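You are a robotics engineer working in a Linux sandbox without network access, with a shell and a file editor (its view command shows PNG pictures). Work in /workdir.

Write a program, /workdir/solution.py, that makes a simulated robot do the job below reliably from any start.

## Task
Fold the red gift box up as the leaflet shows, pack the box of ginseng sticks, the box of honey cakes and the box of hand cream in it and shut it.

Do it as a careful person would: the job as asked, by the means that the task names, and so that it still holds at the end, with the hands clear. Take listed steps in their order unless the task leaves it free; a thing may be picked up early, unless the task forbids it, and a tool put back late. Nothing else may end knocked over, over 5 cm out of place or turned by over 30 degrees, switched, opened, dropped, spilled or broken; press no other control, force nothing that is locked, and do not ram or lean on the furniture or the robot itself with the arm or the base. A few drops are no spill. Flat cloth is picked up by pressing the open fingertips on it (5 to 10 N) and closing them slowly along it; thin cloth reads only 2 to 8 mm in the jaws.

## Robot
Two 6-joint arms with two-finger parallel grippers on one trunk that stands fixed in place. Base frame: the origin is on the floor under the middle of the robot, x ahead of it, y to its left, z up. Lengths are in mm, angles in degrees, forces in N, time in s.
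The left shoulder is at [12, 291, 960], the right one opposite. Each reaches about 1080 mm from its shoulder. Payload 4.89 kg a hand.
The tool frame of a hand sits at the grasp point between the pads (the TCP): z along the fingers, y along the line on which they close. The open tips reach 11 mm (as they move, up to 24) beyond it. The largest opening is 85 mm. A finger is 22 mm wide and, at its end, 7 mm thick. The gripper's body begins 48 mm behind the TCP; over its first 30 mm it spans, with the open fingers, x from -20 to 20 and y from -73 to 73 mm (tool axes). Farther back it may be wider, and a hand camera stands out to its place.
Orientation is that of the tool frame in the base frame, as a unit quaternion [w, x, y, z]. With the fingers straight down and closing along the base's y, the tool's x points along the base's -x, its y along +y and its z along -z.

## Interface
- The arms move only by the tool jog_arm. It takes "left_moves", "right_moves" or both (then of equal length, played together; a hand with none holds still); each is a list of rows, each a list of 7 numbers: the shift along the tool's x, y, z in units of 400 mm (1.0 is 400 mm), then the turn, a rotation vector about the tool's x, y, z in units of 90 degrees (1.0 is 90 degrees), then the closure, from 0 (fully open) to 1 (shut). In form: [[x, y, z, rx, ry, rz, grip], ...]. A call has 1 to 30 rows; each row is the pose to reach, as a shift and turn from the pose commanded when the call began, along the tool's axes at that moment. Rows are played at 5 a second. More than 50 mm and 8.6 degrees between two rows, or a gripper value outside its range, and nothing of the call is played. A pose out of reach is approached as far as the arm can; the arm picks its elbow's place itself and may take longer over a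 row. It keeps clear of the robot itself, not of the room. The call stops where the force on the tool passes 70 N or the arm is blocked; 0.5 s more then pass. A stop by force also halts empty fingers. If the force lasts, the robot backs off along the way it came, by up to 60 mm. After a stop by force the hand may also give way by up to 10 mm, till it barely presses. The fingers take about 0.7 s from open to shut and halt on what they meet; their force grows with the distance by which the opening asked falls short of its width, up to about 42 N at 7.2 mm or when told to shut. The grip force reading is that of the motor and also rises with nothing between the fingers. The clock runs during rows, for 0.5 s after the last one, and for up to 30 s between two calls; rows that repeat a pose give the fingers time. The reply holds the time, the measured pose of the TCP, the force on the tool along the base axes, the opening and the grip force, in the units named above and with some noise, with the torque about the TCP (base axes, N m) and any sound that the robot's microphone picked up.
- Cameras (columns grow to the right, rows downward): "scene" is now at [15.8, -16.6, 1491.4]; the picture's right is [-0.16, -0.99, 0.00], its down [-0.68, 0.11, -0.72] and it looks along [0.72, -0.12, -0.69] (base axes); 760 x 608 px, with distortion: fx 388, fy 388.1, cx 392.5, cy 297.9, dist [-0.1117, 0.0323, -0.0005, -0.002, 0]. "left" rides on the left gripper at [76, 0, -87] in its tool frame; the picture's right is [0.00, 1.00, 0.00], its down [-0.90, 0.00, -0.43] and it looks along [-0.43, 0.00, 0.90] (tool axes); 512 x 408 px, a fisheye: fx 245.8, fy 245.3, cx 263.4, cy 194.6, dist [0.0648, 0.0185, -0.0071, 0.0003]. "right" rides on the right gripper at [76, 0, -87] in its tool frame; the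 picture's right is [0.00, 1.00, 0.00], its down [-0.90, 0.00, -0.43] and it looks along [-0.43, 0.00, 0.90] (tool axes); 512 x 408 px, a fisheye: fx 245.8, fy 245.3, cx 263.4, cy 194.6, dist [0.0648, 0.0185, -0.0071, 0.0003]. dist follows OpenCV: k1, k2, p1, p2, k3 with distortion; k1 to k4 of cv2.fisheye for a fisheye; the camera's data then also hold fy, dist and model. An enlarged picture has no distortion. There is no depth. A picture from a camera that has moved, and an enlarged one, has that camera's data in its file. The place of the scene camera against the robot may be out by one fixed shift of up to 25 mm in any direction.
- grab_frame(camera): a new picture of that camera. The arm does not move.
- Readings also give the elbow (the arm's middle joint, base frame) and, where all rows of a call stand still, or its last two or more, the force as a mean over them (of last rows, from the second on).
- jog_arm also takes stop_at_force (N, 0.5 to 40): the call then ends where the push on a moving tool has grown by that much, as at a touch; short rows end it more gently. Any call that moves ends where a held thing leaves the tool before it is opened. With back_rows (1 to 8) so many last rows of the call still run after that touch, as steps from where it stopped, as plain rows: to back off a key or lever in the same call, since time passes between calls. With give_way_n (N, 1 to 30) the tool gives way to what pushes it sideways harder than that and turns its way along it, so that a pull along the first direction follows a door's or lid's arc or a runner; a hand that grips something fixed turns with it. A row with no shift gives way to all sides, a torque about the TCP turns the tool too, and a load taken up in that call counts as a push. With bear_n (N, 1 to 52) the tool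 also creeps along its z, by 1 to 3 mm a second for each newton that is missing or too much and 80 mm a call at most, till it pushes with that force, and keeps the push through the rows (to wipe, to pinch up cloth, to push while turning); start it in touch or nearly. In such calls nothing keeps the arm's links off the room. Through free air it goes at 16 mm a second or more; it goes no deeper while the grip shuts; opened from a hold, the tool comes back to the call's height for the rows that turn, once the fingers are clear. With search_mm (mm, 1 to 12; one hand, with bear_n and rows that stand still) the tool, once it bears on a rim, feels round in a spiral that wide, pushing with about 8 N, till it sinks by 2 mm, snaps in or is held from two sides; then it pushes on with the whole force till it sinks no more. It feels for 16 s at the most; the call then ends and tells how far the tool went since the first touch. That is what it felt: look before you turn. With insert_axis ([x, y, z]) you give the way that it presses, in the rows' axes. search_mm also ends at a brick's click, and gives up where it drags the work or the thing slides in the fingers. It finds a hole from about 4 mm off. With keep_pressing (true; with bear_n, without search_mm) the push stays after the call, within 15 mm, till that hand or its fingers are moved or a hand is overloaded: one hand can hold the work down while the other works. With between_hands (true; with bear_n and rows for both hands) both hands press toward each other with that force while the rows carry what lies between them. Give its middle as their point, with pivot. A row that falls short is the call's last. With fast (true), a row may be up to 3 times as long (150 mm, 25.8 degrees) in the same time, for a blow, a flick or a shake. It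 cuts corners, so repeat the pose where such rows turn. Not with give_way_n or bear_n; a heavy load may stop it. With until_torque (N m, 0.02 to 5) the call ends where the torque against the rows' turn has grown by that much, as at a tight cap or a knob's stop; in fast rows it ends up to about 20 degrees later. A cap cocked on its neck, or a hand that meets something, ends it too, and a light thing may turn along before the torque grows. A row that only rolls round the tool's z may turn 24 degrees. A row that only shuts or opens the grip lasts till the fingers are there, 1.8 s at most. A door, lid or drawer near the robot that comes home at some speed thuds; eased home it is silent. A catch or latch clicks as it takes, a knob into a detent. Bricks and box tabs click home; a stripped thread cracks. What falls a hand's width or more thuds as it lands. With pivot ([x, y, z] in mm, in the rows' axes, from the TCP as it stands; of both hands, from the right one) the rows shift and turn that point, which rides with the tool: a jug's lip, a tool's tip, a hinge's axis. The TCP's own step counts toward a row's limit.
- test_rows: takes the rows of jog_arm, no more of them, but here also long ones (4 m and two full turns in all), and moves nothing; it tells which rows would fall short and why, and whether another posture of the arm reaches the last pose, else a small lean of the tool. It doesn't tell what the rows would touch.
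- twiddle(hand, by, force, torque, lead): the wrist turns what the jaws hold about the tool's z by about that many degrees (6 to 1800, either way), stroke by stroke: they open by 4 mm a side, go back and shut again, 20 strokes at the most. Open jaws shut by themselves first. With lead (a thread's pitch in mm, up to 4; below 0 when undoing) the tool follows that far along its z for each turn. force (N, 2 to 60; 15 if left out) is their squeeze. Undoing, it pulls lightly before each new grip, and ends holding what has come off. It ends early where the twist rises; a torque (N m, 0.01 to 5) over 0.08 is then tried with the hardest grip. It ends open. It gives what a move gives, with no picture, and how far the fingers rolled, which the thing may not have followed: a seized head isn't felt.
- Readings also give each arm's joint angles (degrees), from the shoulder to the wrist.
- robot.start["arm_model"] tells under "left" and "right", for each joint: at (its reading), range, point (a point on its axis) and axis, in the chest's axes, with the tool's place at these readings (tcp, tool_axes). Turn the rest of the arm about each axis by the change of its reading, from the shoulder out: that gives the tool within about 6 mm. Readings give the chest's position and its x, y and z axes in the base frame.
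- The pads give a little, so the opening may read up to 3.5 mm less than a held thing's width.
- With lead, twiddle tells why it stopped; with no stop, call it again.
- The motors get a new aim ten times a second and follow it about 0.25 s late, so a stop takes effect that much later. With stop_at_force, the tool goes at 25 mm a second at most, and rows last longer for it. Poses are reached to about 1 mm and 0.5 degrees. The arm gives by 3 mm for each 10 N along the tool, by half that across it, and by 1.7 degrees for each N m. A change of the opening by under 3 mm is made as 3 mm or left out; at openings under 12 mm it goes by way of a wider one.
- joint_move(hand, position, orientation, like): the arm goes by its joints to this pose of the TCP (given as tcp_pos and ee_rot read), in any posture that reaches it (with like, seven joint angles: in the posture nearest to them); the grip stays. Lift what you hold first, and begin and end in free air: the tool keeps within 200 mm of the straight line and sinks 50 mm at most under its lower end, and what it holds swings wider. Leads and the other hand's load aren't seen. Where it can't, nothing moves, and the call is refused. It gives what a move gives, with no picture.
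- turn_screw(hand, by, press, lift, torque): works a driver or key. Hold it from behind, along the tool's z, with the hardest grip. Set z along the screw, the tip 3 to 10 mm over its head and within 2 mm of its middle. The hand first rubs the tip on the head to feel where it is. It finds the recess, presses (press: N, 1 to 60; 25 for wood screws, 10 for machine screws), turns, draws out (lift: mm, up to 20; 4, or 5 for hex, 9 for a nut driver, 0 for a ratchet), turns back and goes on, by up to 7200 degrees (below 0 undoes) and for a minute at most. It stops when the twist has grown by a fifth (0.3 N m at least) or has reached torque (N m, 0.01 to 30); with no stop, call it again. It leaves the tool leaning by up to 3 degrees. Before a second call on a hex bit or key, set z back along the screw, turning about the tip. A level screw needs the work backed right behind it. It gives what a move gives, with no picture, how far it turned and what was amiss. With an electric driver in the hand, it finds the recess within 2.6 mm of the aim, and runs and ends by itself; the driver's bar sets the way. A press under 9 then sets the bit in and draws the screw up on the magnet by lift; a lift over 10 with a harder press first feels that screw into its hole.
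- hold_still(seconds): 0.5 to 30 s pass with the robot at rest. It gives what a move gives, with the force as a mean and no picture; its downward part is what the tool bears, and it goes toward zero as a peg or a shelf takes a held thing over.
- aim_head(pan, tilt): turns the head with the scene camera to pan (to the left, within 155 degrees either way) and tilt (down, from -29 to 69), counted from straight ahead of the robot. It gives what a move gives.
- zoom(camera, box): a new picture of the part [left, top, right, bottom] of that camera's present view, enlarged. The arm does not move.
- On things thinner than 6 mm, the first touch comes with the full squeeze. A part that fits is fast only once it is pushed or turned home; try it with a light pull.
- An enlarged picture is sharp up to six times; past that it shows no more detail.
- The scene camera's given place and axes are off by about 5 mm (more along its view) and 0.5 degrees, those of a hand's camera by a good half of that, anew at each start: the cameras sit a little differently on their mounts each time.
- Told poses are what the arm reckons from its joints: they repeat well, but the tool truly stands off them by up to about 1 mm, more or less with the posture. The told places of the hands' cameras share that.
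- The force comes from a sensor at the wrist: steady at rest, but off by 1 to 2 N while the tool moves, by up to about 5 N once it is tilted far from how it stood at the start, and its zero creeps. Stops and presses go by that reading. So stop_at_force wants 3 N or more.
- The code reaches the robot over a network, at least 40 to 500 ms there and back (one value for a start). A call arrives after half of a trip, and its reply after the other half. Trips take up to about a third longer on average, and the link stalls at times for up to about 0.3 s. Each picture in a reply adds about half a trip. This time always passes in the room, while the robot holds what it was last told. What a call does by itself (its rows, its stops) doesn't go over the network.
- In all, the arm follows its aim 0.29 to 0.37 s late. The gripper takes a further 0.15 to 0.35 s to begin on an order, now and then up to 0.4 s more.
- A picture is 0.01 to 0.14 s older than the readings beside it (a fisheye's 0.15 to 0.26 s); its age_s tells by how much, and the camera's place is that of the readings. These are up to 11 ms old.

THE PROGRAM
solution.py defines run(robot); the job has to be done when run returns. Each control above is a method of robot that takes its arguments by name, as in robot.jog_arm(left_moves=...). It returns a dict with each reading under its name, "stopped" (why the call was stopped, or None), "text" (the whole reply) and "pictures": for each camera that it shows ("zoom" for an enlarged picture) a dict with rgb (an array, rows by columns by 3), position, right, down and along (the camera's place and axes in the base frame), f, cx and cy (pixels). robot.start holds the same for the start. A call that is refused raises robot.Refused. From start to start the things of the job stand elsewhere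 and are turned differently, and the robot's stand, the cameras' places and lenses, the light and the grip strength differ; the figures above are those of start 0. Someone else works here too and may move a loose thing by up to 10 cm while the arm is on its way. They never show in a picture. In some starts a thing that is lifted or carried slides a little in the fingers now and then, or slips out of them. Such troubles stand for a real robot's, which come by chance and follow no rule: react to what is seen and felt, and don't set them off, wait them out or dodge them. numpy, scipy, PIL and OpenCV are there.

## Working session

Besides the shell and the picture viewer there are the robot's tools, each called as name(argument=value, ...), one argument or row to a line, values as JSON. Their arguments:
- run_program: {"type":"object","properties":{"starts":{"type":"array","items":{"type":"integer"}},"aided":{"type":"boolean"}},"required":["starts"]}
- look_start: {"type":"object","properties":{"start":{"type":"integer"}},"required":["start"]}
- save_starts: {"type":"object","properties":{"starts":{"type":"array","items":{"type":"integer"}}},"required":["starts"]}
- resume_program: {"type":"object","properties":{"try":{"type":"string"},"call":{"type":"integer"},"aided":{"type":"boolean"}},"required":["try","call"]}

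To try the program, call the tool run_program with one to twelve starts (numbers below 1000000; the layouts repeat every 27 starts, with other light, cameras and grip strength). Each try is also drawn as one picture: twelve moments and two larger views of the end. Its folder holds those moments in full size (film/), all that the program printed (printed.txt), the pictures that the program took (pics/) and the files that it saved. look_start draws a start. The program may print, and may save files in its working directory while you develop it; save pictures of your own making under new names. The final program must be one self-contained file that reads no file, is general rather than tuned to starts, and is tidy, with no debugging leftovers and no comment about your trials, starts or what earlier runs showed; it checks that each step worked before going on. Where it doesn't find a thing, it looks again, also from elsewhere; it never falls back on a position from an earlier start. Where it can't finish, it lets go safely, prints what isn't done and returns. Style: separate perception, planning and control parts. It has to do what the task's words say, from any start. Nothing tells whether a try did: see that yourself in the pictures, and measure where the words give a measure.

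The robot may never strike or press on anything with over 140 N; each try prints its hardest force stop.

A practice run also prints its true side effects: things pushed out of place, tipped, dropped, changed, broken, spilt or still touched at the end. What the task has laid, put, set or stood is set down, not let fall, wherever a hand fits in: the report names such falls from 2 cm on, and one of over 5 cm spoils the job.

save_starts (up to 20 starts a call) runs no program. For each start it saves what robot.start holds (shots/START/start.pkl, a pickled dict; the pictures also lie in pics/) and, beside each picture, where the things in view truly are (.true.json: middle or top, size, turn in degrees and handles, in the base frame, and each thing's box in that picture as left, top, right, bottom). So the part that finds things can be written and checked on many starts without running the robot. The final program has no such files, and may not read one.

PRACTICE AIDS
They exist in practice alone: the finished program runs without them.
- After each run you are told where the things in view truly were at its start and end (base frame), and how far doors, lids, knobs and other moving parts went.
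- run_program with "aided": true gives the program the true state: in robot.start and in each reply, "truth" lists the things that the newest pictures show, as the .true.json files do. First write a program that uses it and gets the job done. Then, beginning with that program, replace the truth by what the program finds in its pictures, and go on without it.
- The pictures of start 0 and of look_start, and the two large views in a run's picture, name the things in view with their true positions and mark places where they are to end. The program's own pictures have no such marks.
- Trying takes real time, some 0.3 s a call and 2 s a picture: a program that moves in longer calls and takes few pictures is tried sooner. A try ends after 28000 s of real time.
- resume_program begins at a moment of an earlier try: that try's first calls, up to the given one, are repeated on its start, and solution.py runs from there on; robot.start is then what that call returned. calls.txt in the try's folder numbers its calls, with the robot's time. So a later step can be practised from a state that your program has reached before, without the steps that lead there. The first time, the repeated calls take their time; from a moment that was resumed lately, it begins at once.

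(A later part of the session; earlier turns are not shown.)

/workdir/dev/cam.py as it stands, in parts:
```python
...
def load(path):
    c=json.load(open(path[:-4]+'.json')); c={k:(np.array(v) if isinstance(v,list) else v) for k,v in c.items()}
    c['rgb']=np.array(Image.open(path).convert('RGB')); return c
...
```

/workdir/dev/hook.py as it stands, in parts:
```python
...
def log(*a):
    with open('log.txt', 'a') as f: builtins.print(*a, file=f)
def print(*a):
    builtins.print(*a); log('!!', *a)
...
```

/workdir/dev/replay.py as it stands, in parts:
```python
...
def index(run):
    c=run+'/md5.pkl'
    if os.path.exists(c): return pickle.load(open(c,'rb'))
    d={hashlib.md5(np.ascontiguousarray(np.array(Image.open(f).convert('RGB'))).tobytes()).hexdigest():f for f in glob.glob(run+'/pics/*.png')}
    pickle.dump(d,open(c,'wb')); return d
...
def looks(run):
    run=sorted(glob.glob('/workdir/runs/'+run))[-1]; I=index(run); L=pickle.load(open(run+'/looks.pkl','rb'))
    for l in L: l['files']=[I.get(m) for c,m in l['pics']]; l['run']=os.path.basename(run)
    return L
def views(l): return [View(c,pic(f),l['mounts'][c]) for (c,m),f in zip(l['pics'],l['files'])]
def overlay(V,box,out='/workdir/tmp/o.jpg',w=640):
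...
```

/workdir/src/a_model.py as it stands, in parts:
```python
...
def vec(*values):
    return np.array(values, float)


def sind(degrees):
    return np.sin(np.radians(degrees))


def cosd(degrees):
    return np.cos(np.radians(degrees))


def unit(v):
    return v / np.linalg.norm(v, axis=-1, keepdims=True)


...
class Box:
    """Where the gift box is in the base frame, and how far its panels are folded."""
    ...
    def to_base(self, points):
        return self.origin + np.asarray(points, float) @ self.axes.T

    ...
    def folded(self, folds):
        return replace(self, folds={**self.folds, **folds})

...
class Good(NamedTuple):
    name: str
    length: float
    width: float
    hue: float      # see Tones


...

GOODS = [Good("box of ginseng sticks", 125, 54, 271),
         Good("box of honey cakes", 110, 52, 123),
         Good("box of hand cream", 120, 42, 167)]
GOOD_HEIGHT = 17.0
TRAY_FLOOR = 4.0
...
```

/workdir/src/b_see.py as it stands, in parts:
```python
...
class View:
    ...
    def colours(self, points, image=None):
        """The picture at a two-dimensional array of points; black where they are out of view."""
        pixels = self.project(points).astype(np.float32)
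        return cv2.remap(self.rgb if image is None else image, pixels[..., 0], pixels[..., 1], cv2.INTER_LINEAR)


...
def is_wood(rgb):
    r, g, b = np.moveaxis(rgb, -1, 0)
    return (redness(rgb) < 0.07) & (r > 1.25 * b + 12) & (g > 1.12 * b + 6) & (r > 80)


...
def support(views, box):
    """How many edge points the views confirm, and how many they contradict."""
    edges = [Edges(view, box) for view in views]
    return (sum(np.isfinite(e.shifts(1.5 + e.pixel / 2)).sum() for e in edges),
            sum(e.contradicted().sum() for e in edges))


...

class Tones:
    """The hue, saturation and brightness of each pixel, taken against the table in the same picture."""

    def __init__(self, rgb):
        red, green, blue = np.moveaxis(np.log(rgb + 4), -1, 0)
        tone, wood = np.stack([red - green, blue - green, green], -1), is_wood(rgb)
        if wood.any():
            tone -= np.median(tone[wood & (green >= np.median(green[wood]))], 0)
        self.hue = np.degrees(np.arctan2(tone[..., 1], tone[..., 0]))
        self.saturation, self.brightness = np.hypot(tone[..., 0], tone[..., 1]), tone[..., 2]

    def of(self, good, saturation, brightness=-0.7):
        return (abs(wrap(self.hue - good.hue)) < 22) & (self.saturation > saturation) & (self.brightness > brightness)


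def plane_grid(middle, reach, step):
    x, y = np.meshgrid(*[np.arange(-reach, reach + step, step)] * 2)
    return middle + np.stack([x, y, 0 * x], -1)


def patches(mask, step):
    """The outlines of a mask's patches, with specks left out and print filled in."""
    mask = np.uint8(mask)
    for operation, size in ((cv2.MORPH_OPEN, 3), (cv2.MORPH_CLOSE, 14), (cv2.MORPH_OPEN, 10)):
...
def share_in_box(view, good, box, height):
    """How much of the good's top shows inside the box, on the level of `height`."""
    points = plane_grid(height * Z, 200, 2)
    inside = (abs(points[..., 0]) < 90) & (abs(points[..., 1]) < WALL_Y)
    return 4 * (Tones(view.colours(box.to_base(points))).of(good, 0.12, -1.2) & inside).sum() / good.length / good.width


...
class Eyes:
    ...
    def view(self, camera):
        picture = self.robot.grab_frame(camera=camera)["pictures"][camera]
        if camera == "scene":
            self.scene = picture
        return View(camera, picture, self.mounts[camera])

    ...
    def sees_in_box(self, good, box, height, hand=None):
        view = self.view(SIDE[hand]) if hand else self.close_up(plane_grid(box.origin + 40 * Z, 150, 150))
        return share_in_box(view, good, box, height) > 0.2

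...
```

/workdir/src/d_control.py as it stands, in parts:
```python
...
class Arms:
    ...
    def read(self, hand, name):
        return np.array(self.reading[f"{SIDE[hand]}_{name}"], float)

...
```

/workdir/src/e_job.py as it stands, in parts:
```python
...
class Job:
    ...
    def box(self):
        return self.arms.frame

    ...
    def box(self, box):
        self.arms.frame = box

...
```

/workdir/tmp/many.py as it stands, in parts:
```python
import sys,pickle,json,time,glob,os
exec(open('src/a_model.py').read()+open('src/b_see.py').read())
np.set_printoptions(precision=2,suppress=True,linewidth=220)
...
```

```bash
cd /workdir && cat dev/hook.py dev/replay.py; cat tmp/ib.py; echo ------; cat tmp/ib2.py; ls runs | tail -30
```

```text
# ---------------------------------------------------------------- DEV HOOK (not in the final program)
import builtins, pickle, hashlib, sys, time, os, traceback
np.set_printoptions(precision=1, suppress=True, linewidth=220)
RESUME = None      # (run folder, step index)
STOP_AFTER = None
RESCUE = False
SKIP = ()
def log(*a):
    with open('log.txt', 'a') as f: builtins.print(*a, file=f)
def print(*a):
    builtins.print(*a); log('!!', *a)
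TN = {'front': 'front wall', 'back': 'back wall', 'lid': 'lid', 'flap': 'tuck flap'}
for _s in SIDE.values():
    TN.update({f'{_s} front ear': f'{_s} front ear', f'{_s} back ear': f'{_s} back ear', f'{_s} wing': f'{_s} lid wing', f'{_s} outer': f'{_s} outer wall', f'{_s} strip': f'{_s} wall top', f'{_s} inner': f'{_s} inner wall'})
SH = {k: ''.join(w[0] for w in k.split()) if ' ' in k else {'front': 'F', 'back': 'B', 'lid': 'L', 'flap': 'T'}[k] for k in TN}
class Spy:
    def __init__(s, r): s.r = r; s.start = r.start; s.n = 0; s.T = {}; s.now = {}; s.fresh = set(); s.take(r.start)
    def take(s, rep):
        s.now = {t['name'].replace('red gift box ', ''): t for t in rep.get('truth', [])}; s.T.update(s.now); s.fresh |= set(s.now); s.t = rep.get('time_s', getattr(s, 't', 0)); return rep
    def __getattr__(s, k):
        f = getattr(s.r, k)
        if k == 'Refused': return f
        def call(**a):
            s.n += 1; return s.take(f(**a))
        return call
def true_box(spy):
    b = spy.T.get('red gift box')
    if not b: return None
    yaw = b['yaw']; c = vec(*b['centre'])
    return Box(vec(c[0], c[1], 725), yaw, {**dict.fromkeys(PANELS, 0.), **{k: float(spy.T[n]['now']) for k, n in TN.items() if n in spy.T}})
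def folds(f): return ' '.join(f'{SH[k]}={v:.0f}' for k, v in f.items() if k in SH and abs(v) > 2.5)
SPY = None; LOOKS = []
_take = Arms.take
def take(self, reply):
    _take(self, reply); fr = sys._getframe(1)
    while fr.f_code.co_name in ('go', 'go_together', 'wait', 'set_gap', 'play'): fr = fr.f_back
    tip = lambda h: self.in_frame(self.measured(h, min(max(self.gap(h), 0), 85))).tip
    o = f"#{SPY.n} {fr.f_code.co_name}:{fr.f_lineno - fr.f_code.co_firstlineno}"
    for h in SIDE:
        if np.linalg.norm(tip(h) - self.at_home_tip(h)) > 22: o += f" {SIDE[h][0]}{tip(h)} F{self.force(h)} g{self.gap(h):.0f}"
    ch = {k: float(SPY.now[n]['now']) for k, n in TN.items() if n in SPY.now and abs(SPY.now[n]['now'] - self.box_seen.get(k, 0)) > 2.5}
    self.box_seen.update(ch); o += ' | ' + ' '.join(f'{SH[k]}={v:.0f}' for k, v in ch.items())
    for n in ['red gift box'] + [g.name for g in GOODS]:
        t = SPY.now.get(n)
        if t:
            v = vec(*t['centre'], t['yaw'], t['tilt'])
            if abs(v - self.box_seen.get(n, 0)).max() > 2.5: self.box_seen[n] = v; o += f" {n[7:12] if n[0] == 'b' else 'BOX'}{self.frame.from_base(v[:3])}y{v[3] - self.frame.yaw:.0f}t{v[4]:.0f}"
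    if fr.f_code.co_name in ('carry', 'put_in', 'put_down'):
        m = self.measured(RIGHT, 0)
        for g in GOODS:
            t = SPY.now.get(g.name)
            if t and np.linalg.norm(t['centre'] - m.tcp) < 75 and self.gap(RIGHT) < g.width + 3: o += f" INHAND{(t['centre'] - m.tcp) @ m.axes} grip{float(self.read(RIGHT, 'gripper_force')):.0f}"
    log(o, (reply['stopped'] or '')[11:75], *[l[:200] for l in reply['text'].split('\n') if 'reach' in l or 'heard' in l])
Arms.take = take; Arms.box_seen = {}; Arms.at_home_tip = lambda self, h: watch_pose(h).tip
def pic_id(v): return v.camera, hashlib.md5(np.ascontiguousarray(v.picture['rgb'], np.uint8).tobytes()).hexdigest()
PICS = []
_vi = View.__init__
def vi(self, camera, picture, mount): _vi(self, camera, picture, mount); PICS.append(pic_id(self))
View.__init__ = vi
_bv = Eyes.box_views
def bv(self, box): self.last = _bv(self, box); return self.last
Eyes.box_views = bv
def keep(**k):
    LOOKS.append(dict(k, n=SPY.n)); pickle.dump(LOOKS, open('looks.pkl', 'wb'))
def plain(b): return b and (b.origin, b.yaw, b.folds)
_track = Eyes.track
def track(self, box, doubts):
    t0 = time.process_time(); SPY.fresh = set()
    try: found = _track(self, box, doubts)
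    except Mishap: found = None
    tb = true_box(SPY); keep(kind='track', box=plain(box), doubts=doubts, found=plain(found), truth=plain(tb), mounts=dict(self.mounts), cal=self.calibrated, pics=[pic_id(v) for v in self.last])
    o = f'  LOOK#{SPY.n} {time.process_time() - t0:.1f}s '
    if found: o += f"{found.origin} {found.yaw:.1f} moved{box.from_base(found.origin)[:2]} sup{[tuple(map(int, support([v], found))) for v in self.last]} " + ' '.join(f'{SH[k]}={found.folds[k]:.0f}' for k in doubts)
    else: o += 'FAILED'
    if tb and found:
        e = tb.from_base(found.origin); o += f" ERR{e} y{found.yaw - tb.yaw:.1f} " + ' '.join(f'{SH[k]}{found.folds[k] - tb.folds[k]:+.0f}' for k in TN if TN[k] in SPY.fresh and abs(found.folds[k] - tb.folds[k]) > 4)
    if tb and RESCUE and (not found or np.linalg.norm(e[:2]) > (4 if self.calibrated else 8) or any(abs(found.folds[k] - tb.folds[k]) > 7 for k in doubts)):
        o += ' RESCUED'; found = tb
    log(o)
    if not found: raise Mishap("the gift box can't be made out")
    return found
Eyes.track = track
_cal = Eyes.calibrate
def cal(self, box, views):
    m0 = dict(self.mounts); found = _cal(self, box, views); tb = true_box(SPY)
    keep(kind='cal', box=plain(box), found=plain(found), truth=plain(tb), mounts=m0, pics=[pic_id(v) for v in views] + PICS[-1:])
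    log(f'  CAL {found.origin} {found.yaw:.1f}', tb and f'ERR{tb.from_base(found.origin)} y{found.yaw - tb.yaw:.1f}', *[f'{k}{np.round(v, 2).tolist()}' for k, v in self.mounts.items()]); return found
Eyes.calibrate = cal
_fg = find_good
def find_good(view, good, middle, reach):
    s = _fg(view, good, middle, reach); t = SPY.T.get(good.name)
    keep(kind='good', good=good.name, middle=middle, reach=reach, found=s and tuple(s), truth=t, mounts={view.camera: np.r_[view.told_axes @ (view.position - view.picture['position']), np.degrees(cv2.Rodrigues(view.axes @ view.told_axes.T)[0].ravel())]}, pics=[pic_id(view)])
    log(f'  GOOD#{SPY.n} {good.name[7:12]} {view.camera} r{reach}', s and f'{s.middle} {s.heading:.0f}', t and s and f"ERR{(s.middle - t['centre'])[:2] @ turn(Z, t['yaw'])[:2, :2]} y{(s.heading - t['yaw'] + 90) % 180 - 90:.1f}"); return s
_sib = Eyes.sees_in_box
def sib(self, good, box, height, hand=None):
    r = _sib(self, good, box, height, hand); keep(kind='inbox', good=good.name, box=plain(box), height=height, found=r, mounts=dict(self.mounts), pics=PICS[-1:]); log(f'  INBOX {good.name} {r}'); return r
Eyes.sees_in_box = sib
_sp = Eyes.sees_past
def sp(self, hand, points):
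    r = _sp(self, hand, points); keep(kind='past', points=points, found=r, mounts=dict(self.mounts), pics=PICS[-1:]); log(f'  PAST {hand} {r}'); return r
Eyes.sees_past = sp
HOLDS = [HOLD_FOR_CREASE, HOLD_TO_TIP, HOLD_FOR_LID, HOLD_FOR_FRONT, HOLD_FOR_BACK, *HOLD_ASTRIDE.values(), *PINCH.values(), HOLD_ON_RIM]
_attempt = Job.attempt
def attempt(self, name, step):
    k = [n for n, _ in self.steps()].index(name)
    if RESUME and k < RESUME[1]: return True
    if RESUME and k == RESUME[1]:
        S = pickle.load(open(RESUME[0] + f'/state{k}.pkl', 'rb')); SPY.n = S['n']; SPY.T = {**S['T'], **SPY.T}
        self.home, self.box = Box(*S['home']), Box(*S['box']); self.held = None if S['held'] is None else HOLDS[S['held']]; self.vacated = S['vacated'] and Spot(*S['vacated'])
        self.eyes.mounts, self.eyes.calibrated, self.eyes.scene = S['mounts'], S['cal'], S['scene'] and dict(S['scene'], rgb=np.zeros((608, 760, 3), np.uint8))
        self.arms.aims = {h: Aim(*a) for h, a in S['aims'].items()}; self.arms.unsure = S['unsure']; self.arms.clicks = S['clicks']
    if k in SKIP: return True
    if STOP_AFTER is not None and k > STOP_AFTER: return False
    S = dict(t=SPY.t, tcp=self.arms.read(RIGHT, 'tcp_pos'), n=SPY.n, T=SPY.T, home=plain(self.home), box=plain(self.box), held=next((i for i, h in enumerate(HOLDS) if h is self.held), None), vacated=self.vacated and tuple(self.vacated), mounts=self.eyes.mounts, cal=self.eyes.calibrated,
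             scene=self.eyes.scene and dict(self.eyes.scene, rgb=None), aims={h: tuple(a) for h, a in self.arms.aims.items()}, unsure=self.arms.unsure, clicks=self.arms.clicks, model=SPY.start['arm_model'], chest=SPY.start['chest position'])
    pickle.dump(S, open(f'state{k}.pkl', 'wb')); log(f'== STEP {k} after call {SPY.n} t={self.arms.reading["time_s"]} real={time.time() - T0:.0f}: {name}')
    return _attempt(self, name, step)
Job.attempt = attempt
_run = run; T0 = time.time()
def run(robot):
    global SPY, RESUME
    SPY = Spy(robot)
    if robot.start.get('time_s', 1) > 0:
        import glob
        now = robot.start['time_s'] if 'time_s' in robot.start else None; best = (9e9,)
        for f in sorted(glob.glob('/workdir/runs/*/state*.pkl')):
            S = pickle.load(open(f, 'rb'))
            if 't' not in S: continue
            d = abs(S['t'] - now) + 0.01 * np.linalg.norm(S['tcp'] - robot.start['right_tcp_pos'])
            if d <= best[0]: best = (d, os.path.dirname(f), int(os.path.basename(f)[5:-4]))
        RESUME = best[1:]; log('RESUME', best)
    if RESUME:
        S = pickle.load(open(RESUME[0] + f'/state{RESUME[1]}.pkl', 'rb')); SPY.start = dict(robot.start, arm_model=S['model']); SPY.start['chest position'] = S['chest']
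        if 'left_tcp_pos' not in SPY.start: SPY.start.update(robot.hold_still(seconds=.5)); pickle.dump(dict(S, n=S['n'] + 1), open('resumed.pkl', 'wb'))
    try: _run(SPY)
    except Exception: log(traceback.format_exc()); raise
    log(f'== END call {SPY.n} real={time.time() - T0:.0f}')
"""helpers: replay the looks of a run offline"""
import sys,glob,json,pickle,hashlib,os,numpy as np,cv2
from PIL import Image
np.set_printoptions(precision=1,suppress=True,linewidth=200)
exec(''.join(open(f'/workdir/src/{f}.py').read() for f in('a_model','b_see','c_plan')))
def index(run):
    c=run+'/md5.pkl'
    if os.path.exists(c): return pickle.load(open(c,'rb'))
    d={hashlib.md5(np.ascontiguousarray(np.array(Image.open(f).convert('RGB'))).tobytes()).hexdigest():f for f in glob.glob(run+'/pics/*.png')}
    pickle.dump(d,open(c,'wb')); return d
def pic(f):
    d=json.load(open(f[:-4]+'.json')); d={k:(np.array(v,float) if isinstance(v,list) else v) for k,v in d.items()}; d['rgb']=np.array(Image.open(f).convert('RGB')); d['file']=f; return d
def looks(run):
    run=sorted(glob.glob('/workdir/runs/'+run))[-1]; I=index(run); L=pickle.load(open(run+'/looks.pkl','rb'))
    for l in L: l['files']=[I.get(m) for c,m in l['pics']]; l['run']=os.path.basename(run)
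    return L
def views(l): return [View(c,pic(f),l['mounts'][c]) for (c,m),f in zip(l['pics'],l['files'])]
def overlay(V,box,out='/workdir/tmp/o.jpg',w=640):
    ims=[]
    for v in V:
        im=np.ascontiguousarray(v.picture['rgb'][...,::-1]); k=w/im.shape[1]; im=cv2.resize(im,(w,int(w*.8)),interpolation=cv2.INTER_CUBIC)
        e=Edges(v,box); ok=np.isfinite(e.shifts(1.5+e.pixel/2)); bad=e.contradicted()
        for p,a,b in zip(v.project(e.point),ok,bad): cv2.circle(im,(int((p[0]+.5)*k),int((p[1]+.5)*k)),2 if b else 1,(255,0,0) if b else (0,255,0) if a else (0,255,255),-1)
        ims.append(im)
    if len(ims)==3: ims.append(0*ims[0])
    cv2.imwrite(out,np.vstack([np.hstack(ims[i:i+2]) for i in range(0,len(ims),2)]) if len(ims)>1 else ims[0],[1,88])
def eyes(l,V):
    E=Eyes(None); E.mounts=dict(l['mounts']); E.calibrated=l['cal']; E.box_views=lambda b:V; return E
exec(open('/workdir/dev/replay.py').read())
from PIL import Image,ImageDraw
L=[l for l in looks('055_start1021') if l['kind']=='inbox'][:3]+[l for l in looks('055_start1057') if l['kind']=='inbox'][:6]
M=Image.new('RGB',(3*480,3*384))
for i,l in enumerate(L):
    v=views(l)[0]; im=Image.fromarray(np.uint8(v.picture['rgb'])).resize((480,384)); ImageDraw.Draw(im).text((4,2),f"{l['n']} {l['good'][7:12]} {[round(share_in_box(v,h,Box(*l['box']),l['height']),2) for h in GOODS]}".replace('np.float64',''),fill=(0,255,0),font_size=16); M.paste(im,(i%3*480,i//3*384))
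M.save('tmp/s.jpg',quality=88)
------
exec(open('/workdir/dev/replay.py').read())
import matplotlib; matplotlib.use('Agg'); import matplotlib.pyplot as plt
fig,ax=plt.subplots(1,2,figsize=(15,8)); C={0:'gold',1:'gray',2:'green'}
D=[]
for run in sorted(glob.glob('runs/039*'))+sorted(glob.glob('runs/05*')):
    if not os.path.exists(run+'/looks.pkl'): continue
    for l in looks(os.path.basename(run)):
        if l['kind']!='inbox' or not l['files'][0]: continue
        D.append(l); v=views(l)[0]; box=Box(*l['box']); k=[g.name for g in GOODS].index(l['good'])
        pts=plane_grid(l['height']*Z,200,2); tn=Tones(v.colours(box.to_base(pts)))
        a,b=tn.saturation*cosd(tn.hue),tn.saturation*sind(tn.hue)
        m=(abs(pts[...,0]+3)<45)&(pts[...,1]>(8 if k==0 else -5))&(pts[...,1]<16)
        ins=(abs(pts[...,0])<90)&(abs(pts[...,1])<59)&((pts[...,1]>32)|(abs(pts[...,0])>72))
        ax[0].plot(a[ins][::12],b[ins][::12],'r.',ms=1); ax[0].plot(a[m][::4],b[m][::4],'.',color=C[k],ms=2)
        ax[1].plot(a[ins][::12],tn.brightness[ins][::12],'r.',ms=1); ax[1].plot(a[m][::4],tn.brightness[m][::4],'.',color=C[k],ms=2)
        print(run[5:],l['n'],v.camera,l['good'][7:12],l['found'],'%.2f %.2f %.2f'%(np.median(a[m]),np.median(b[m]),np.median(tn.brightness[m])))
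pickle.dump(D,open('tmp/inbox.pkl','wb'))
for a in ax: a.grid(); a.set_xlim(-.8,2)
plt.tight_layout(); plt.savefig('tmp/p.png',dpi=80)
041_start120
041_start122
041_start123
041_start124
041_start125
041_start126
041_start127
042_start201
042_start202
043_start202
044_start202
045_start202
046_start202
047_start202
048_start104
048_start105
049_start203
049_start204
050_start215
050_start217
050_start218
050_start219
051_start205
051_start206
051_start220
051_start222
055_start1019
055_start1020
055_start1021
055_start1057
```

```bash
cd /workdir && cat > tmp/ib2.py <<'E'
exec(open('/workdir/dev/replay.py').read())
C={0:(0,200,255),1:(200,200,200),2:(0,200,0)}
D=[]; im=np.zeros((800,1400,3),np.uint8)
def P(a,b): return int(400+a*400),int(400-b*400)
for g in np.arange(-1,2.5,.2):
    cv2.line(im,P(g,-1),P(g,1),(40,40,40)); cv2.line(im,P(-1,g),P(2.5,g),(40,40,40))
cv2.line(im,P(0,-1),P(0,1),(99,99,99)); cv2.line(im,P(-1,0),P(2.5,0),(99,99,99))
for run in sorted(glob.glob('runs/039*'))+sorted(glob.glob('runs/05*')):
    if not os.path.exists(run+'/looks.pkl'): continue
    for l in looks(os.path.basename(run)):
        if l['kind']!='inbox' or not l['files'][0]: continue
        D.append(l); v=views(l)[0]; box=Box(*l['box']); k=[g.name for g in GOODS].index(l['good'])
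        pts=plane_grid(l['height']*Z,200,2); tn=Tones(v.colours(box.to_base(pts)))
        a,b=tn.saturation*cosd(tn.hue),tn.saturation*sind(tn.hue)
        m=(abs(pts[...,0]+3)<45)&(pts[...,1]>(8 if k==0 else -5))&(pts[...,1]<16)
        ins=(abs(pts[...,0])<90)&(abs(pts[...,1])<59)&((pts[...,1]>32)|(abs(pts[...,0])>72))
        for x,y in zip(a[ins][::12],b[ins][::12]): cv2.circle(im,P(x,y),1,(0,0,255),-1)
        for x,y in zip(a[m][::4],b[m][::4]): cv2.circle(im,P(x,y),1,C[k],-1)
        print(run[5:],l['n'],v.camera,l['good'][7:12],l['found'],'%.2f %.2f %.2f'%(np.median(a[m]),np.median(b[m]),np.median(tn.brightness[m])),'walls %.2f %.2f %.2f'%(np.median(a[ins]),np.median(b[ins]),np.median(tn.brightness[ins])),[round(float(share_in_box(v,h,box,l['height'])),2) for h in GOODS])
pickle.dump(D,open('tmp/inbox.pkl','wb'))
cv2.imwrite('tmp/p.png',im)
E
python3 tmp/ib2.py
```

```text
039_start0 287 scene ginse True 0.21 -0.76 -0.81 walls 0.87 0.30 -2.27 [0.49, 0.0, 0.0]
039_start0 311 scene honey True -0.09 0.28 -0.15 walls 0.85 0.32 -2.24 [0.0, 0.63, 0.0]
039_start0 335 scene hand  True -0.51 0.16 -0.27 walls 0.71 0.34 -1.88 [0.0, 0.08, 1.23]
039_start11 263 scene ginse True 0.17 -0.71 -0.79 walls 0.85 0.30 -2.27 [0.48, 0.01, 0.0]
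039_start11 282 scene honey False 0.26 -0.57 -1.06 walls 0.83 0.33 -2.05 [0.45, 0.0, 0.0]
039_start11 302 scene honey True -0.13 0.29 -0.13 walls 0.82 0.33 -2.20 [0.0, 0.75, 0.0]
039_start11 338 scene hand  True -0.52 0.16 -0.34 walls 0.73 0.33 -1.95 [0.0, 0.08, 1.21]
050_start215 295 scene ginse True 0.30 -0.92 -1.01 walls 0.89 0.26 -2.57 [0.45, 0.0, 0.0]
050_start215 323 scene honey False -0.03 0.19 -0.33 walls 0.80 0.29 -2.47 [0.0, 0.25, 0.0]
050_start215 325 right honey True -0.09 0.31 -0.18 walls 0.89 0.41 -2.85 [0.0, 0.46, 0.0]
050_start215 354 scene hand  True -0.44 0.08 -0.47 walls 0.68 0.31 -2.10 [0.0, 0.0, 1.02]
050_start217 271 scene ginse True 0.22 -0.92 -1.07 walls 0.93 0.28 -2.57 [0.46, 0.01, 0.0]
050_start217 299 scene honey True -0.07 0.24 -0.43 walls 0.89 0.29 -2.59 [0.0, 0.64, 0.0]
050_start217 327 scene hand  True -0.48 0.11 -0.57 walls 0.82 0.28 -2.36 [0.0, 0.03, 1.01]
050_start218 279 scene ginse True 0.16 -0.84 -0.86 walls 0.88 0.32 -2.45 [0.52, 0.01, 0.0]
050_start218 307 scene honey True -0.11 0.30 -0.25 walls 0.82 0.34 -2.36 [0.0, 0.78, 0.0]
050_start218 335 scene hand  True -0.53 0.16 -0.40 walls 0.75 0.34 -2.11 [0.0, 0.09, 1.19]
050_start219 263 scene ginse True 0.19 -0.85 -0.82 walls 0.88 0.31 -2.27 [0.55, 0.01, 0.0]
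050_start219 291 scene honey True -0.11 0.28 -0.13 walls 0.87 0.33 -2.31 [0.0, 0.69, 0.0]
050_start219 319 scene hand  True -0.51 0.15 -0.33 walls 0.76 0.34 -2.06 [0.0, 0.12, 1.18]
051_start205 277 scene ginse True 0.22 -0.75 -0.86 walls 0.84 0.31 -2.41 [0.43, 0.01, 0.0]
051_start205 305 scene honey True -0.09 0.29 -0.23 walls 0.79 0.33 -2.27 [0.0, 0.6, 0.0]
051_start205 345 scene hand  True -0.49 0.16 -0.38 walls 0.67 0.34 -1.91 [0.0, 0.07, 1.14]
051_start206 264 scene ginse True 0.19 -0.88 -0.96 walls 0.90 0.28 -2.49 [0.52, 0.0, 0.0]
051_start206 292 scene honey True -0.08 0.28 -0.37 walls 0.87 0.31 -2.47 [0.0, 0.67, 0.0]
051_start206 332 scene hand  True -0.50 0.15 -0.51 walls 0.77 0.31 -2.23 [0.0, 0.07, 1.12]
051_start220 273 scene ginse True 0.18 -0.84 -0.95 walls 0.87 0.29 -2.49 [0.47, 0.01, 0.0]
051_start220 301 scene honey True -0.10 0.28 -0.32 walls 0.85 0.31 -2.45 [0.0, 0.66, 0.0]
051_start220 327 scene hand  False -0.02 0.28 -0.56 walls 0.74 0.31 -2.00 [0.0, 0.63, 0.0]
051_start220 329 right hand  False -0.12 0.27 -0.18 walls 0.74 0.33 -2.23 [0.0, 0.77, 0.0]
051_start220 355 scene hand  True -0.51 0.15 -0.47 walls 0.74 0.31 -2.14 [0.0, 0.04, 1.15]
051_start222 269 scene ginse True 0.22 -0.78 -0.80 walls 0.87 0.28 -2.26 [0.44, 0.0, 0.0]
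051_start222 297 scene honey True -0.08 0.25 -0.14 walls 0.84 0.30 -2.16 [0.0, 0.58, 0.0]
051_start222 325 scene hand  True -0.49 0.12 -0.25 walls 0.73 0.31 -1.84 [0.0, 0.06, 1.23]
055_start1019 265 scene ginse True 0.17 -0.79 -0.86 walls 0.86 0.31 -2.40 [0.52, 0.01, 0.0]
055_start1019 293 scene honey True -0.13 0.28 -0.19 walls 0.85 0.34 -2.34 [0.0, 0.78, 0.0]
055_start1019 333 scene hand  True -0.55 0.14 -0.30 walls 0.72 0.35 -2.01 [0.0, 0.12, 1.16]
055_start1020 268 scene ginse True 0.20 -0.87 -0.95 walls 0.87 0.36 -2.44 [0.57, 0.0, 0.0]
055_start1020 296 scene honey True -0.11 0.29 -0.25 walls 0.81 0.37 -2.44 [0.0, 0.74, 0.0]
055_start1020 336 scene hand  True -0.55 0.16 -0.41 walls 0.75 0.38 -2.22 [0.0, 0.07, 1.17]
055_start1021 269 scene ginse True 0.30 -1.18 -1.20 walls 0.97 0.23 -2.97 [0.31, 0.0, 0.0]
055_start1021 297 scene honey False 0.03 0.09 -0.63 walls 0.93 0.25 -2.97 [0.0, 0.01, 0.0]
055_start1021 299 right honey False -0.02 0.23 -0.55 walls 0.79 0.42 -3.02 [0.0, 0.17, 0.0]
055_start1021 309 scene honey False 0.03 0.10 -0.63 walls 0.92 0.25 -2.95 [0.0, 0.01, 0.0]
055_start1021 311 right honey False -0.02 0.23 -0.56 walls 0.77 0.44 -3.02 [0.0, 0.14, 0.0]
055_start1021 327 scene honey False 0.03 0.09 -0.63 walls 0.92 0.25 -2.96 [0.0, 0.01, 0.0]
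055_start1021 329 right honey False -0.03 0.22 -0.55 walls 0.79 0.43 -3.01 [0.0, 0.18, 0.0]
055_start1021 345 scene honey False 0.03 0.09 -0.63 walls 0.93 0.25 -2.96 [0.0, 0.01, 0.0]
055_start1021 347 right honey False -0.02 0.22 -0.56 walls 0.70 0.47 -2.98 [0.0, 0.12, 0.0]
055_start1057 282 scene ginse True 0.17 -0.76 -0.51 walls 0.84 0.30 -1.81 [0.46, 0.01, 0.0]
055_start1057 321 scene honey False 0.32 -0.61 -0.88 walls 0.76 0.30 -1.54 [0.44, 0.0, 0.0]
055_start1057 323 right honey False 0.16 -0.69 -0.31 walls 0.75 0.30 -1.85 [0.62, 0.0, 0.0]
055_start1057 348 scene honey True -0.13 0.26 0.11 walls 0.79 0.31 -1.73 [0.0, 0.7, 0.0]
055_start1057 376 scene hand  True -0.51 0.11 -0.11 walls 0.65 0.32 -1.47 [0.0, 0.06, 1.28]
```

View /workdir/tmp/p.png

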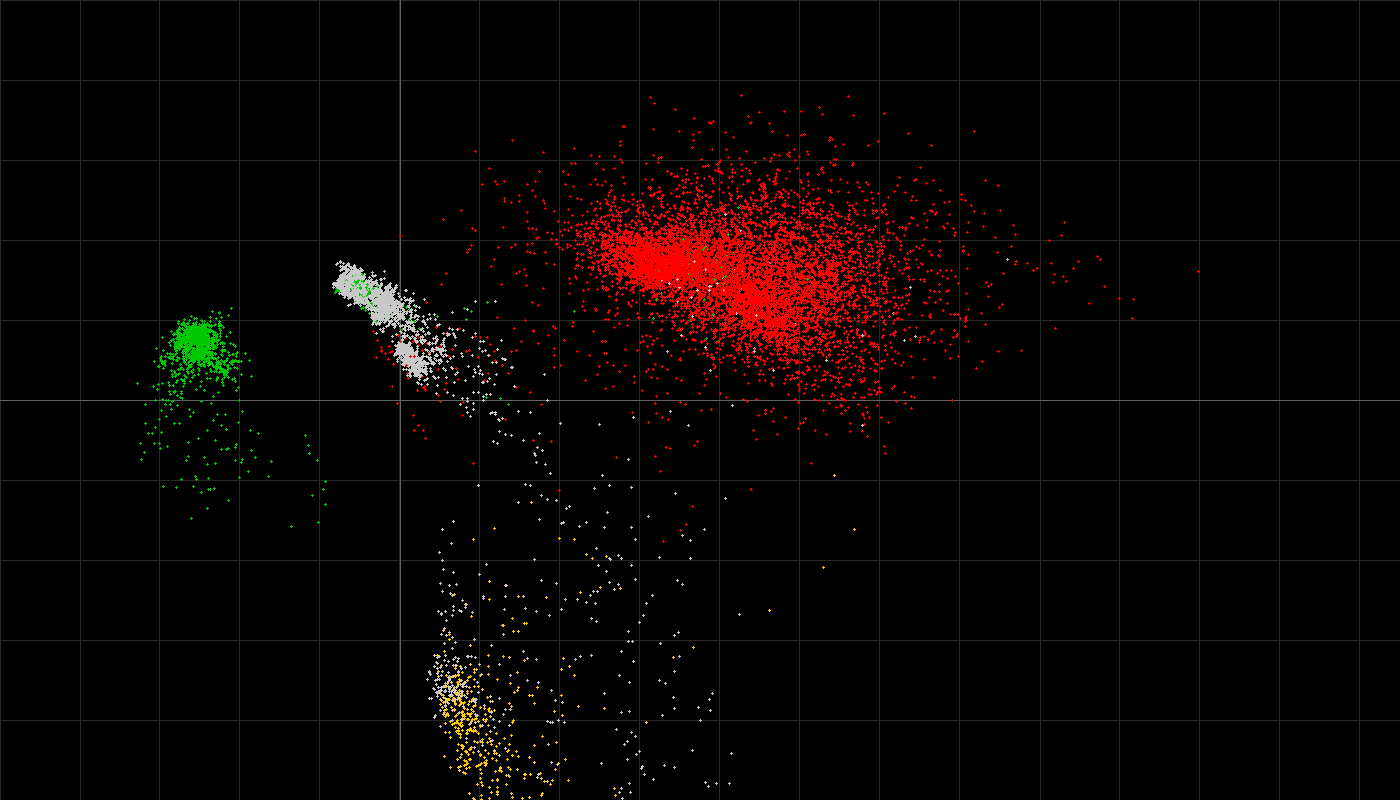

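```bash
cd /workdir && python3 - <<'E'
import re
p='src/a_model.py'; s=open(p).read()
s=s.replace('''    hue: float      # see Tones
''','''    tint: tuple     # see Tones
''')
s=s.replace('''GOODS = [Good("box of ginseng sticks", 125, 54, 271),
         Good("box of honey cakes", 110, 52, 123),
         Good("box of hand cream", 120, 42, 167)]
''','''GOODS = [Good("box of ginseng sticks", 125, 54, (0.012, -0.7)),
         Good("box of honey cakes", 110, 52, (-0.162, 0.25)),
         Good("box of hand cream", 120, 42, (-0.53, 0.122))]
CARD_TINT = (0.85, 0.3)
''')
open(p,'w').write(s)
p='src/b_see.py'; s=open(p).read()
old=s[s.index('class Tones:'):s.index('def plane_grid')]
new='''class Tones:
    """Each pixel's tint (red and blue over green) and brightness, as logarithms against the table in that picture."""

    def __init__(self, rgb):
        red, green, blue = np.moveaxis(np.log(rgb + 4), -1, 0)
        tone, wood = np.stack([red - green, blue - green, green], -1), is_wood(rgb)
        if wood.any():
            tone -= np.median(tone[wood & (green >= np.median(green[wood]))], 0)
        self.tint, self.brightness = tone[..., :2], tone[..., 2]
        self.saturation = np.linalg.norm(self.tint, axis=-1)

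    def of(self, good, saturation):
        same_hue = self.tint @ unit(vec(*good.tint)) > cosd(22) * self.saturation
        return same_hue & (self.saturation > saturation) & (self.brightness > -0.7)

    def most_like(self, good):
        """For the inside of the box, whose walls shade and redden what lies between them."""
        tints = [other.tint for other in GOODS] + [CARD_TINT]
        nearest = np.argmin([np.linalg.norm(self.tint - tint, axis=-1) for tint in tints], 0)
        return (nearest == GOODS.index(good)) & (self.brightness > -1.7)


'''
s=s.replace(old,new)
s=s.replace("Tones(view.colours(box.to_base(points))).of(good, 0.12, -1.2) & inside","Tones(view.colours(box.to_base(points))).most_like(good) & inside")
open(p,'w').write(s)
E
cat > tmp/ib3.py <<'E'
exec(open('/workdir/dev/replay.py').read())
for l in pickle.load(open('tmp/inbox.pkl','rb')):
    v=views(l)[0]; box=Box(*l['box'])
    print(l['run'][5:],l['n'],v.camera,l['good'][7:12],l['found'],[round(float(share_in_box(v,h,box,l['height'])),2) for h in GOODS])
E
python3 tmp/ib3.py; grep -n "\.hue" -r src tmp/*.py dev/*.py | head
```

```text
tart0 287 scene ginse True [0.71, 0.08, 0.0]
tart0 311 scene honey True [0.02, 1.12, 0.0]
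tart0 335 scene hand  True [0.0, 0.22, 1.26]
tart11 263 scene ginse True [0.73, 0.07, 0.0]
tart11 282 scene honey False [0.69, 0.1, 0.0]
tart11 302 scene honey True [0.01, 1.1, 0.0]
tart11 338 scene hand  True [0.0, 0.23, 1.27]
tart215 295 scene ginse True [0.66, 0.09, 0.0]
tart215 323 scene honey False [0.02, 1.07, 0.0]
tart215 325 right honey True [0.0, 1.09, 0.0]
tart215 354 scene hand  True [0.0, 0.19, 1.21]
tart217 271 scene ginse True [0.67, 0.09, 0.0]
tart217 299 scene honey True [0.0, 1.06, 0.0]
tart217 327 scene hand  True [0.0, 0.19, 1.2]
tart218 279 scene ginse True [0.74, 0.1, 0.0]
tart218 307 scene honey True [0.01, 1.13, 0.0]
tart218 335 scene hand  True [0.0, 0.25, 1.27]
tart219 263 scene ginse True [0.73, 0.11, 0.0]
tart219 291 scene honey True [0.01, 1.12, 0.0]
tart219 319 scene hand  True [0.0, 0.28, 1.25]
tart205 277 scene ginse True [0.71, 0.1, 0.0]
tart205 305 scene honey True [0.01, 1.09, 0.0]
tart205 345 scene hand  True [0.0, 0.2, 1.24]
tart206 264 scene ginse True [0.69, 0.09, 0.0]
tart206 292 scene honey True [0.0, 1.11, 0.0]
tart206 332 scene hand  True [0.0, 0.21, 1.24]
tart220 273 scene ginse True [0.69, 0.1, 0.0]
tart220 301 scene honey True [0.0, 1.11, 0.0]
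tart220 327 scene hand  False [0.0, 1.04, 0.0]
tart220 329 right hand  False [0.0, 0.92, 0.0]
tart220 355 scene hand  True [0.0, 0.19, 1.26]
tart222 269 scene ginse True [0.69, 0.09, 0.0]
tart222 297 scene honey True [0.03, 1.11, 0.0]
tart222 325 scene hand  True [0.0, 0.22, 1.24]
tart1019 265 scene ginse True [0.71, 0.08, 0.0]
tart1019 293 scene honey True [0.02, 1.14, 0.0]
tart1019 333 scene hand  True [0.0, 0.28, 1.25]
tart1020 268 scene ginse True [0.72, 0.09, 0.0]
tart1020 296 scene honey True [0.0, 1.13, 0.0]
tart1020 336 scene hand  True [0.0, 0.2, 1.24]
tart1021 269 scene ginse True [0.72, 0.08, 0.0]
tart1021 297 scene honey False [0.03, 1.04, 0.0]
tart1021 299 right honey False [0.0, 1.05, 0.0]
tart1021 309 scene honey False [0.02, 1.05, 0.0]
tart1021 311 right honey False [0.0, 1.05, 0.0]
tart1021 327 scene honey False [0.02, 1.05, 0.0]
tart1021 329 right honey False [0.0, 1.05, 0.0]
tart1021 345 scene honey False [0.01, 1.05, 0.0]
tart1021 347 right honey False [0.0, 1.04, 0.0]
tart1057 282 scene ginse True [0.69, 0.12, 0.0]
tart1057 321 scene honey False [0.67, 0.07, 0.0]
tart1057 323 right honey False [0.87, 0.01, 0.0]
tart1057 348 scene honey True [0.02, 1.05, 0.0]
tart1057 376 scene hand  True [0.0, 0.2, 1.29]
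tmp/g6.py:12:        for k,x in dict(hue=np.median(wrap(tn.hue[m]-g.hue)),sat=np.median(tn.saturation[m]),share=tn.of(g,.12)[m].mean()).items(): R.setdefault((g.name[7:12],v.camera,k),[]).append((float(x),run[5:]))
tmp/ib2.py:14:        a,b=tn.saturation*cosd(tn.hue),tn.saturation*sind(tn.hue)
tmp/many.py:31:                rec(f'{g.name[7:12]} hue {c}',n,np.median(wrap(tn.hue[m]-g.hue))); rec(f'{g.name[7:12]} sat {c}',n,np.median(tn.saturation[m])); rec(f'{g.name[7:12]} bri {c}',n,np.median(tn.brightness[m]))
```

```bash
cd /workdir && sed -i 's/return share_in_box(view, good, box, height) > 0.2/return share_in_box(view, good, box, height) > 0.3/' src/b_see.py && cat > tmp/fb.py <<'E'
exec(open('/workdir/dev/replay.py').read())
import re
K=['front','back','left front ear','right front ear','left back ear','right back ear','left outer','right outer','left strip','left inner','right strip','right inner','lid']
for run in sorted(glob.glob('runs/05*')):
    L=[l for l in pickle.load(open(run+'/looks.pkl','rb')) if l['kind']=='track' and l['truth']]
    steps={int(m[1]):int(m[2]) for m in re.finditer(r'== STEP (\d+) after call (\d+)',open(run+'/log.txt').read())}
    for k in (10,14,17):
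        if k not in steps: continue
        l=[l for l in L if l['n']<=steps[k]][-1]
        print(run[14:],k,' '.join(f"{l['truth'][2][n]:.0f}{l['found'][2][n]-l['truth'][2][n]:+.0f}" for n in K))
E
python3 tmp/fb.py; grep -n "LOOK\|STEP\|!!" runs/055_start1057/log.txt | sed -n 28,75p | cut -c1-230
```

```text
215 10 90-1 89+1 87-3 88+1 88+0 88+2 0-1 0-1 -0+1 0+0 0+1 -0+1 0-1
215 14 89-1 89+1 90-6 90+0 90-0 90-1 90-2 90+1 95-5 86+4 91-1 89+1 0-0
215 17 89-1 89+0 90-8 90+0 90-1 90-1 90+3 90-3 94-4 86+4 91-1 89+1 0+0
217 10 89-1 90+1 87-3 87+0 86-0 87+2 0-1 0-1 -1+1 0+1 0+1 -0+1 0-1
217 14 89-1 89+1 90-6 90-3 90-2 90-2 90-1 90+2 94-4 85+5 94-4 86+4 0-0
217 17 89-1 89+1 90-7 90-3 90-2 90-2 90+2 90-4 94-4 85+5 94-4 86+4 0-0
218 10 89-1 90+1 87-3 88-1 88-1 87+0 0-1 0-1 -1+2 0+0 0+2 -0+1 0-0
218 14 89-1 89+0 90-5 90-3 90-1 90-3 90-2 90+2 94-4 86+4 95-5 85+5 0+0
218 17 89-1 89+0 90-5 90-3 90-1 90-3 90+3 90-4 94-4 86+4 94-4 85+5 0+0
219 10 89-1 89+1 84-4 88+0 86-1 89-0 0-1 0-1 -0+1 0+0 0+1 -0+1 0-0
219 14 89-1 89+1 90-9 90-1 90-4 90-1 90-1 90+4 94-4 86+4 94-4 86+4 0-0
219 17 89-1 89+0 90-9 90-1 90-4 90-1 90+2 90-3 94-4 86+4 94-4 86+4 0-0
205 10 89+10 90+1 85-1 89-1 86+1 87-1 0-1 0-1 -0+2 0+1 0+1 -0+1 0-1
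205 14 89+16 89+1 90-4 90+0 90-2 90-3 90-2 90+1 94-4 86+4 94-4 86+4 0-0
205 17 89+10 89+0 90-2 90+1 90-2 90-3 90+2 90-3 94-4 86+4 94-4 86+4 0-0
206 10 89-1 90+1 85-4 89-1 86-1 86+1 0-1 -0-2 -0+2 1+1 0+1 -0+1 0-0
206 14 89-1 89+1 90-9 90-1 90-4 90-4 90-1 90+2 95-5 85+5 93-3 87+3 0+0
206 17 89-1 89+1 90-10 90-2 90-8 90-4 90+2 90-3 94-4 85+5 92-2 87+3 0+0
220 10 90-1 90+1 85-4 88-1 88-2 88+1 0-1 -0-2 -1+2 1+0 0+2 -0+2 0-0
220 14 89-1 90+1 90-8 90-3 90-2 90-2 90-1 90+0 95-5 85+5 94-4 86+4 0-0
220 17 89-1 90+0 90-9 90-3 90-2 90-2 90+2 90-3 95-5 85+5 94-4 86+4 0-0
222 10 90-1 90+1 86-2 88+0 86+0 86-1 0-1 -0-1 -0+1 1+0 0+1 -0+1 0-1
222 14 89-1 89+1 90-6 90-2 90-4 90-4 90-1 90+2 95-5 85+5 94-4 86+4 0-0
222 17 89-1 89+1 90-8 90-2 90-5 90-4 90+3 90-3 95-5 85+5 94-4 86+4 0-1
1019 10 89-1 90+1 87-2 88+1 88-1 85-0 0-1 -0-1 -0+1 0+0 0+1 -0+1 0-0
1019 14 89-1 90+1 90-4 90-1 90-2 90-4 90+5 90+3 95-5 85+5 94-4 86+4 0+0
1019 17 89-1 90+0 90-4 90-1 90-2 90-4 90+3 90-3 94-4 86+4 93-3 86+4 0-0
1020 10 89-1 89+1 86-4 87-0 88-2 88+0 0-2 0-1 -1+2 1+0 0+2 -0+1 0-0
1020 14 89-2 89+1 90-10 90-2 90-4 90-4 90-1 90+2 95-5 85+5 94-4 86+4 0-0
1020 17 89-1 89+1 90-10 90-2 90-6 90-4 90+1 90-3 94-4 85+5 93-3 86+4 0-0
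1021 10 90-1 90+1 87-4 88-3 88-0 87+2 0-1 0-1 -0+1 0+0 0+1 -0+1 0+0
1021 14 89-1 90+1 90-7 90-5 90-1 90-3 90+5 90+1 95-5 85+5 94-4 86+4 0+0
1057 10 88+13 89+1 87-2 88-0 86-1 86+2 0-1 -0-1 -1+2 1+1 0+1 -0+1 0-1
1057 14 89+15 89+1 90-4 90-0 90-3 90-3 90-2 90+1 95-5 85+5 88+2 92-2 0-1
1057 17 89+8 89+1 90-0 90+1 90-4 90-3 90+4 90-4 95-5 85+5 88+2 92-2 0-0
145:  LOOK#175 1.4s [582.   55.7 724.2] -89.0 moved[-0.8  0.2] sup[(231, 11), (71, 3), (206, 3)] F=100 ERR[ 1.3 -0.  -0.8] y0.0 F+13
146:== STEP 10 after call 175 t=392.3 real=855: raise the left outer wall
156:  LOOK#187 2.2s [581.9  55.8 724.2] -89.0 moved[-0.2 -0.1] sup[(174, 10), (95, 5), (181, 3)] lo=44 ERR[ 0.1 -1.1 -0.8] y-0.0 F+15
157:== STEP 11 after call 187 t=417.5 real=922: lock the left inner wall
170:  LOOK#202 2.5s [582.   57.4 724.2] -89.1 moved[-1.5  0.1] sup[(208, 8), (96, 4), (149, 3)] lo=93 ERR[ 0.6 -1.1 -0.8] y-0.1 F+15 li+4
171:== STEP 12 after call 202 t=454.1 real=1018: raise the right outer wall
178:  LOOK#211 0.5s [581.8  57.  724.2] -89.3 moved[ 0.3 -0.2] sup[(150, 0), (279, 7), (178, 1)]  ERR[ 1.  -0.2 -0.8] y-0.3 F+15 li+4
182:  LOOK#217 0.4s [582.1  56.8 724.2] -89.4 moved[0.2 0.3] sup[(58, 0), (254, 6), (173, 0)]  ERR[ 1.2  0.1 -0.8] y-0.4 F+16 lfe-4 ls-4 li+4
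194:  LOOK#231 2.1s [582.1  57.  724.2] -89.5 moved[-0.2  0. ] sup[(54, 0), (183, 7), (172, 0)] ro=43 ERR[ 2.   0.  -0.8] y-0.5 F+17 lfe-4 ls-4 li+4
195:== STEP 13 after call 231 t=501.5 real=1131: lock the right inner wall
212:  LOOK#250 2.5s [582.2  56.3 724.2] -89.6 moved[0.7 0.1] sup[(63, 0), (221, 7), (111, 0)] ro=91 ERR[ 1.7  0.1 -0.8] y-0.6 F+15 ls-5 li+5
213:== STEP 14 after call 250 t=544.1 real=1244: pack the box of ginseng sticks
219:  LOOK#258 0.4s [580.4  57.2 724.2] -89.1 moved[-0.8 -1.7] sup[(178, 7), (79, 0), (156, 0)]  ERR[ 1.8 -0.6 -0.8] y-0.1 F+14 ls-5 li+5
234:  LOOK#275 0.5s [580.4  57.2 724.2] -89.2 moved[-0.  -0.1] sup[(175, 24), (10, 6), (109, 4)]  ERR[ 1.8 -0.7 -0.8] y-0.2 F+14 ls-5 li+5
242:== STEP 15 after call 282 t=594.9 real=1336: pack the box of honey cakes
244:  LOOK#286 0.5s [580.6  57.5 724.2] -89.2 moved[-0.4  0.3] sup[(185, 6), (82, 0), (157, 10)]  ERR[ 1.5 -0.4 -0.8] y-0.2 F+12 ls-5 li+5
259:  LOOK#303 2.9s FAILED
269:!! Could not pack the box of honey cakes: the gift box can't be made out
274:  LOOK#319 0.5s [580.5  57.5 724.2] -89.1 moved[ 0.1 -0.1] sup[(184, 5), (85, 0), (157, 11)]  ERR[ 1.5 -0.6 -0.8] y-0.1 F+10 ls-5 li+5
294:  LOOK#341 0.4s [580.3  57.3 724.2] -89.2 moved[ 0.2 -0.1] sup[(172, 22), (8, 5), (111, 19)]  ERR[ 1.7 -0.7 -0.8] y-0.2 F+9 ls-5 li+5
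302:== STEP 16 after call 348 t=701.2 real=1531: pack the box of hand cream
304:  LOOK#352 0.5s [580.6  57.6 724.2] -89.2 moved[-0.3  0.3] sup[(189, 8), (81, 0), (157, 17)]  ERR[ 1.4 -0.4 -0.8] y-0.2 F+10 ls-5 li+5
319:  LOOK#369 0.3s [580.4  57.5 724.2] -89.2 moved[ 0.1 -0.2] sup[(154, 8), (14, 10), (114, 20)]  ERR[ 1.5 -0.6 -0.8] y-0.2 F+8 ls-5 li+5
327:== STEP 17 after call 376 t=740.4 real=1604: turn in the right wing
331:  LOOK#382 0.4s [581.1  58.9 724.2] -89.3 moved[-1.4  0.7] sup[(181, 0), (163, 11), (111, 2)]  ERR[ 0.1  0.1 -0.8] y-0.3 ls-5 li+5
333:  LOOK#386 0.4s [581.2  58.4 724.2] -89.2 moved[0.5 0.1] sup[(173, 0), (181, 11), (121, 3)]  ERR[ 0.6  0.2 -0.8] y-0.2 ls-5 li+5
337:  LOOK#392 0.5s [581.2  57.7 724.2] -89.5 moved[0.6 0. ] sup[(90, 0), (161, 12), (126, 0)]  ERR[ 1.3  1.2 -0.8] y-0.5 ls-5 li+4
343:  LOOK#400 3.2s [581.3  59.3 724.2] -89.3 moved[-1.5  0.1] sup[(69, 0), (167, 11), (119, 1)] rw=97 ERR[-0.3  1.3 -0.8] y-0.3 ls-5 li+4
344:== STEP 18 after call 400 t=789.6 real=1747: turn in the left wing
350:  LOOK#408 0.5s [579.6  57.9 724.2] -89.0 moved[ 1.4 -1.7] sup[(79, 13), (159, 3), (130, 7)]  ERR[ 1.1 -0.4 -0.8] y-0.0 
352:  LOOK#412 0.4s [579.4  57.6 724.2] -88.9 moved[ 0.3 -0.2] sup[(88, 15), (158, 3), (136, 3)]  ERR[ 1.4 -0.6 -0.8] y0.1 
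356:  LOOK#418 0.4s [579.7  55.4 724.2] -88.7 moved[2.2 0.2] sup[(96, 7), (78, 1), (142, 0)]  ERR[ 1.6 -0.3 -0.8] y0.3 li+4
362:  LOOK#426 3.3s [579.9  55.  724.2] -88.7 moved[0.4 0.2] sup[(105, 9), (78, 0), (130, 1)] lw=99 ERR[ 1.9 -0.1 -0.8] y0.3 
363:== STEP 19 after call 426 t=847.0 real=1897: crease the flap
371:  LOOK#436 1.7s [579.3  54.6 724.2] -88.6 moved[ 0.5 -0.6] sup[(137, 0), (76, 0), (70, 12)] T=35 ERR[ 2.4 -0.7 -0.8] y-0.6 
372:== STEP 20 after call 436 t=879.4 real=1983: shut the lid
378:  LOOK#444 0.5s [579.5  56.9 724.2] -88.8 moved[-2.4  0.2] sup[(27, 4), (176, 0), (71, 1)]  ERR[ 0.  -0.5 -0.8] y-0.8 rbe-4
380:  LOOK#448 0.3s [579.5  56.6 724.2] -88.8 moved[ 0.4 -0. ] sup[(32, 3), (177, 0), (70, 1)]  ERR[ 0.4 -0.5 -0.8] y-0.8 rbe-4
390:  LOOK#460 1.4s [577.4  55.5 724.2] -88.7 moved[ 1.1 -2.2] sup[(129, 0), (142, 1), (103, 0)] L=83 ERR[ 1.5  0.3 -0.8] y-0.7 rbe-4
394:!! The gift box is folded, packed and shut.
```

```bash
cd /workdir && cat > tmp/f1.py <<'E'
exec(open('/workdir/dev/replay.py').read())
l=[l for l in looks('055_start1057') if l['kind']=='track' and l['n']==175][0]
V=views(l); b=Box(*l['found'])
overlay(V,b.folded({'front':88}))
for a in range(78,108,2):
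    print(a,[tuple(map(int,support([v],b.folded({'front':a})))) for v in V])
E
python3 tmp/f1.py
```

```text
78 [(160, 11), (40, 2), (205, 3)]
80 [(194, 9), (40, 2), (205, 3)]
82 [(156, 10), (39, 2), (205, 3)]
84 [(149, 9), (39, 2), (205, 3)]
86 [(150, 11), (39, 3), (233, 3)]
88 [(157, 11), (59, 3), (233, 3)]
90 [(167, 11), (67, 3), (205, 3)]
92 [(168, 11), (64, 3), (205, 15)]
94 [(176, 11), (69, 7), (206, 3)]
96 [(190, 11), (71, 3), (206, 3)]
98 [(217, 11), (71, 3), (205, 3)]
100 [(227, 11), (71, 3), (206, 3)]
102 [(237, 11), (97, 3), (208, 3)]
104 [(238, 11), (96, 3), (209, 3)]
106 [(237, 11), (97, 3), (209, 3)]
```

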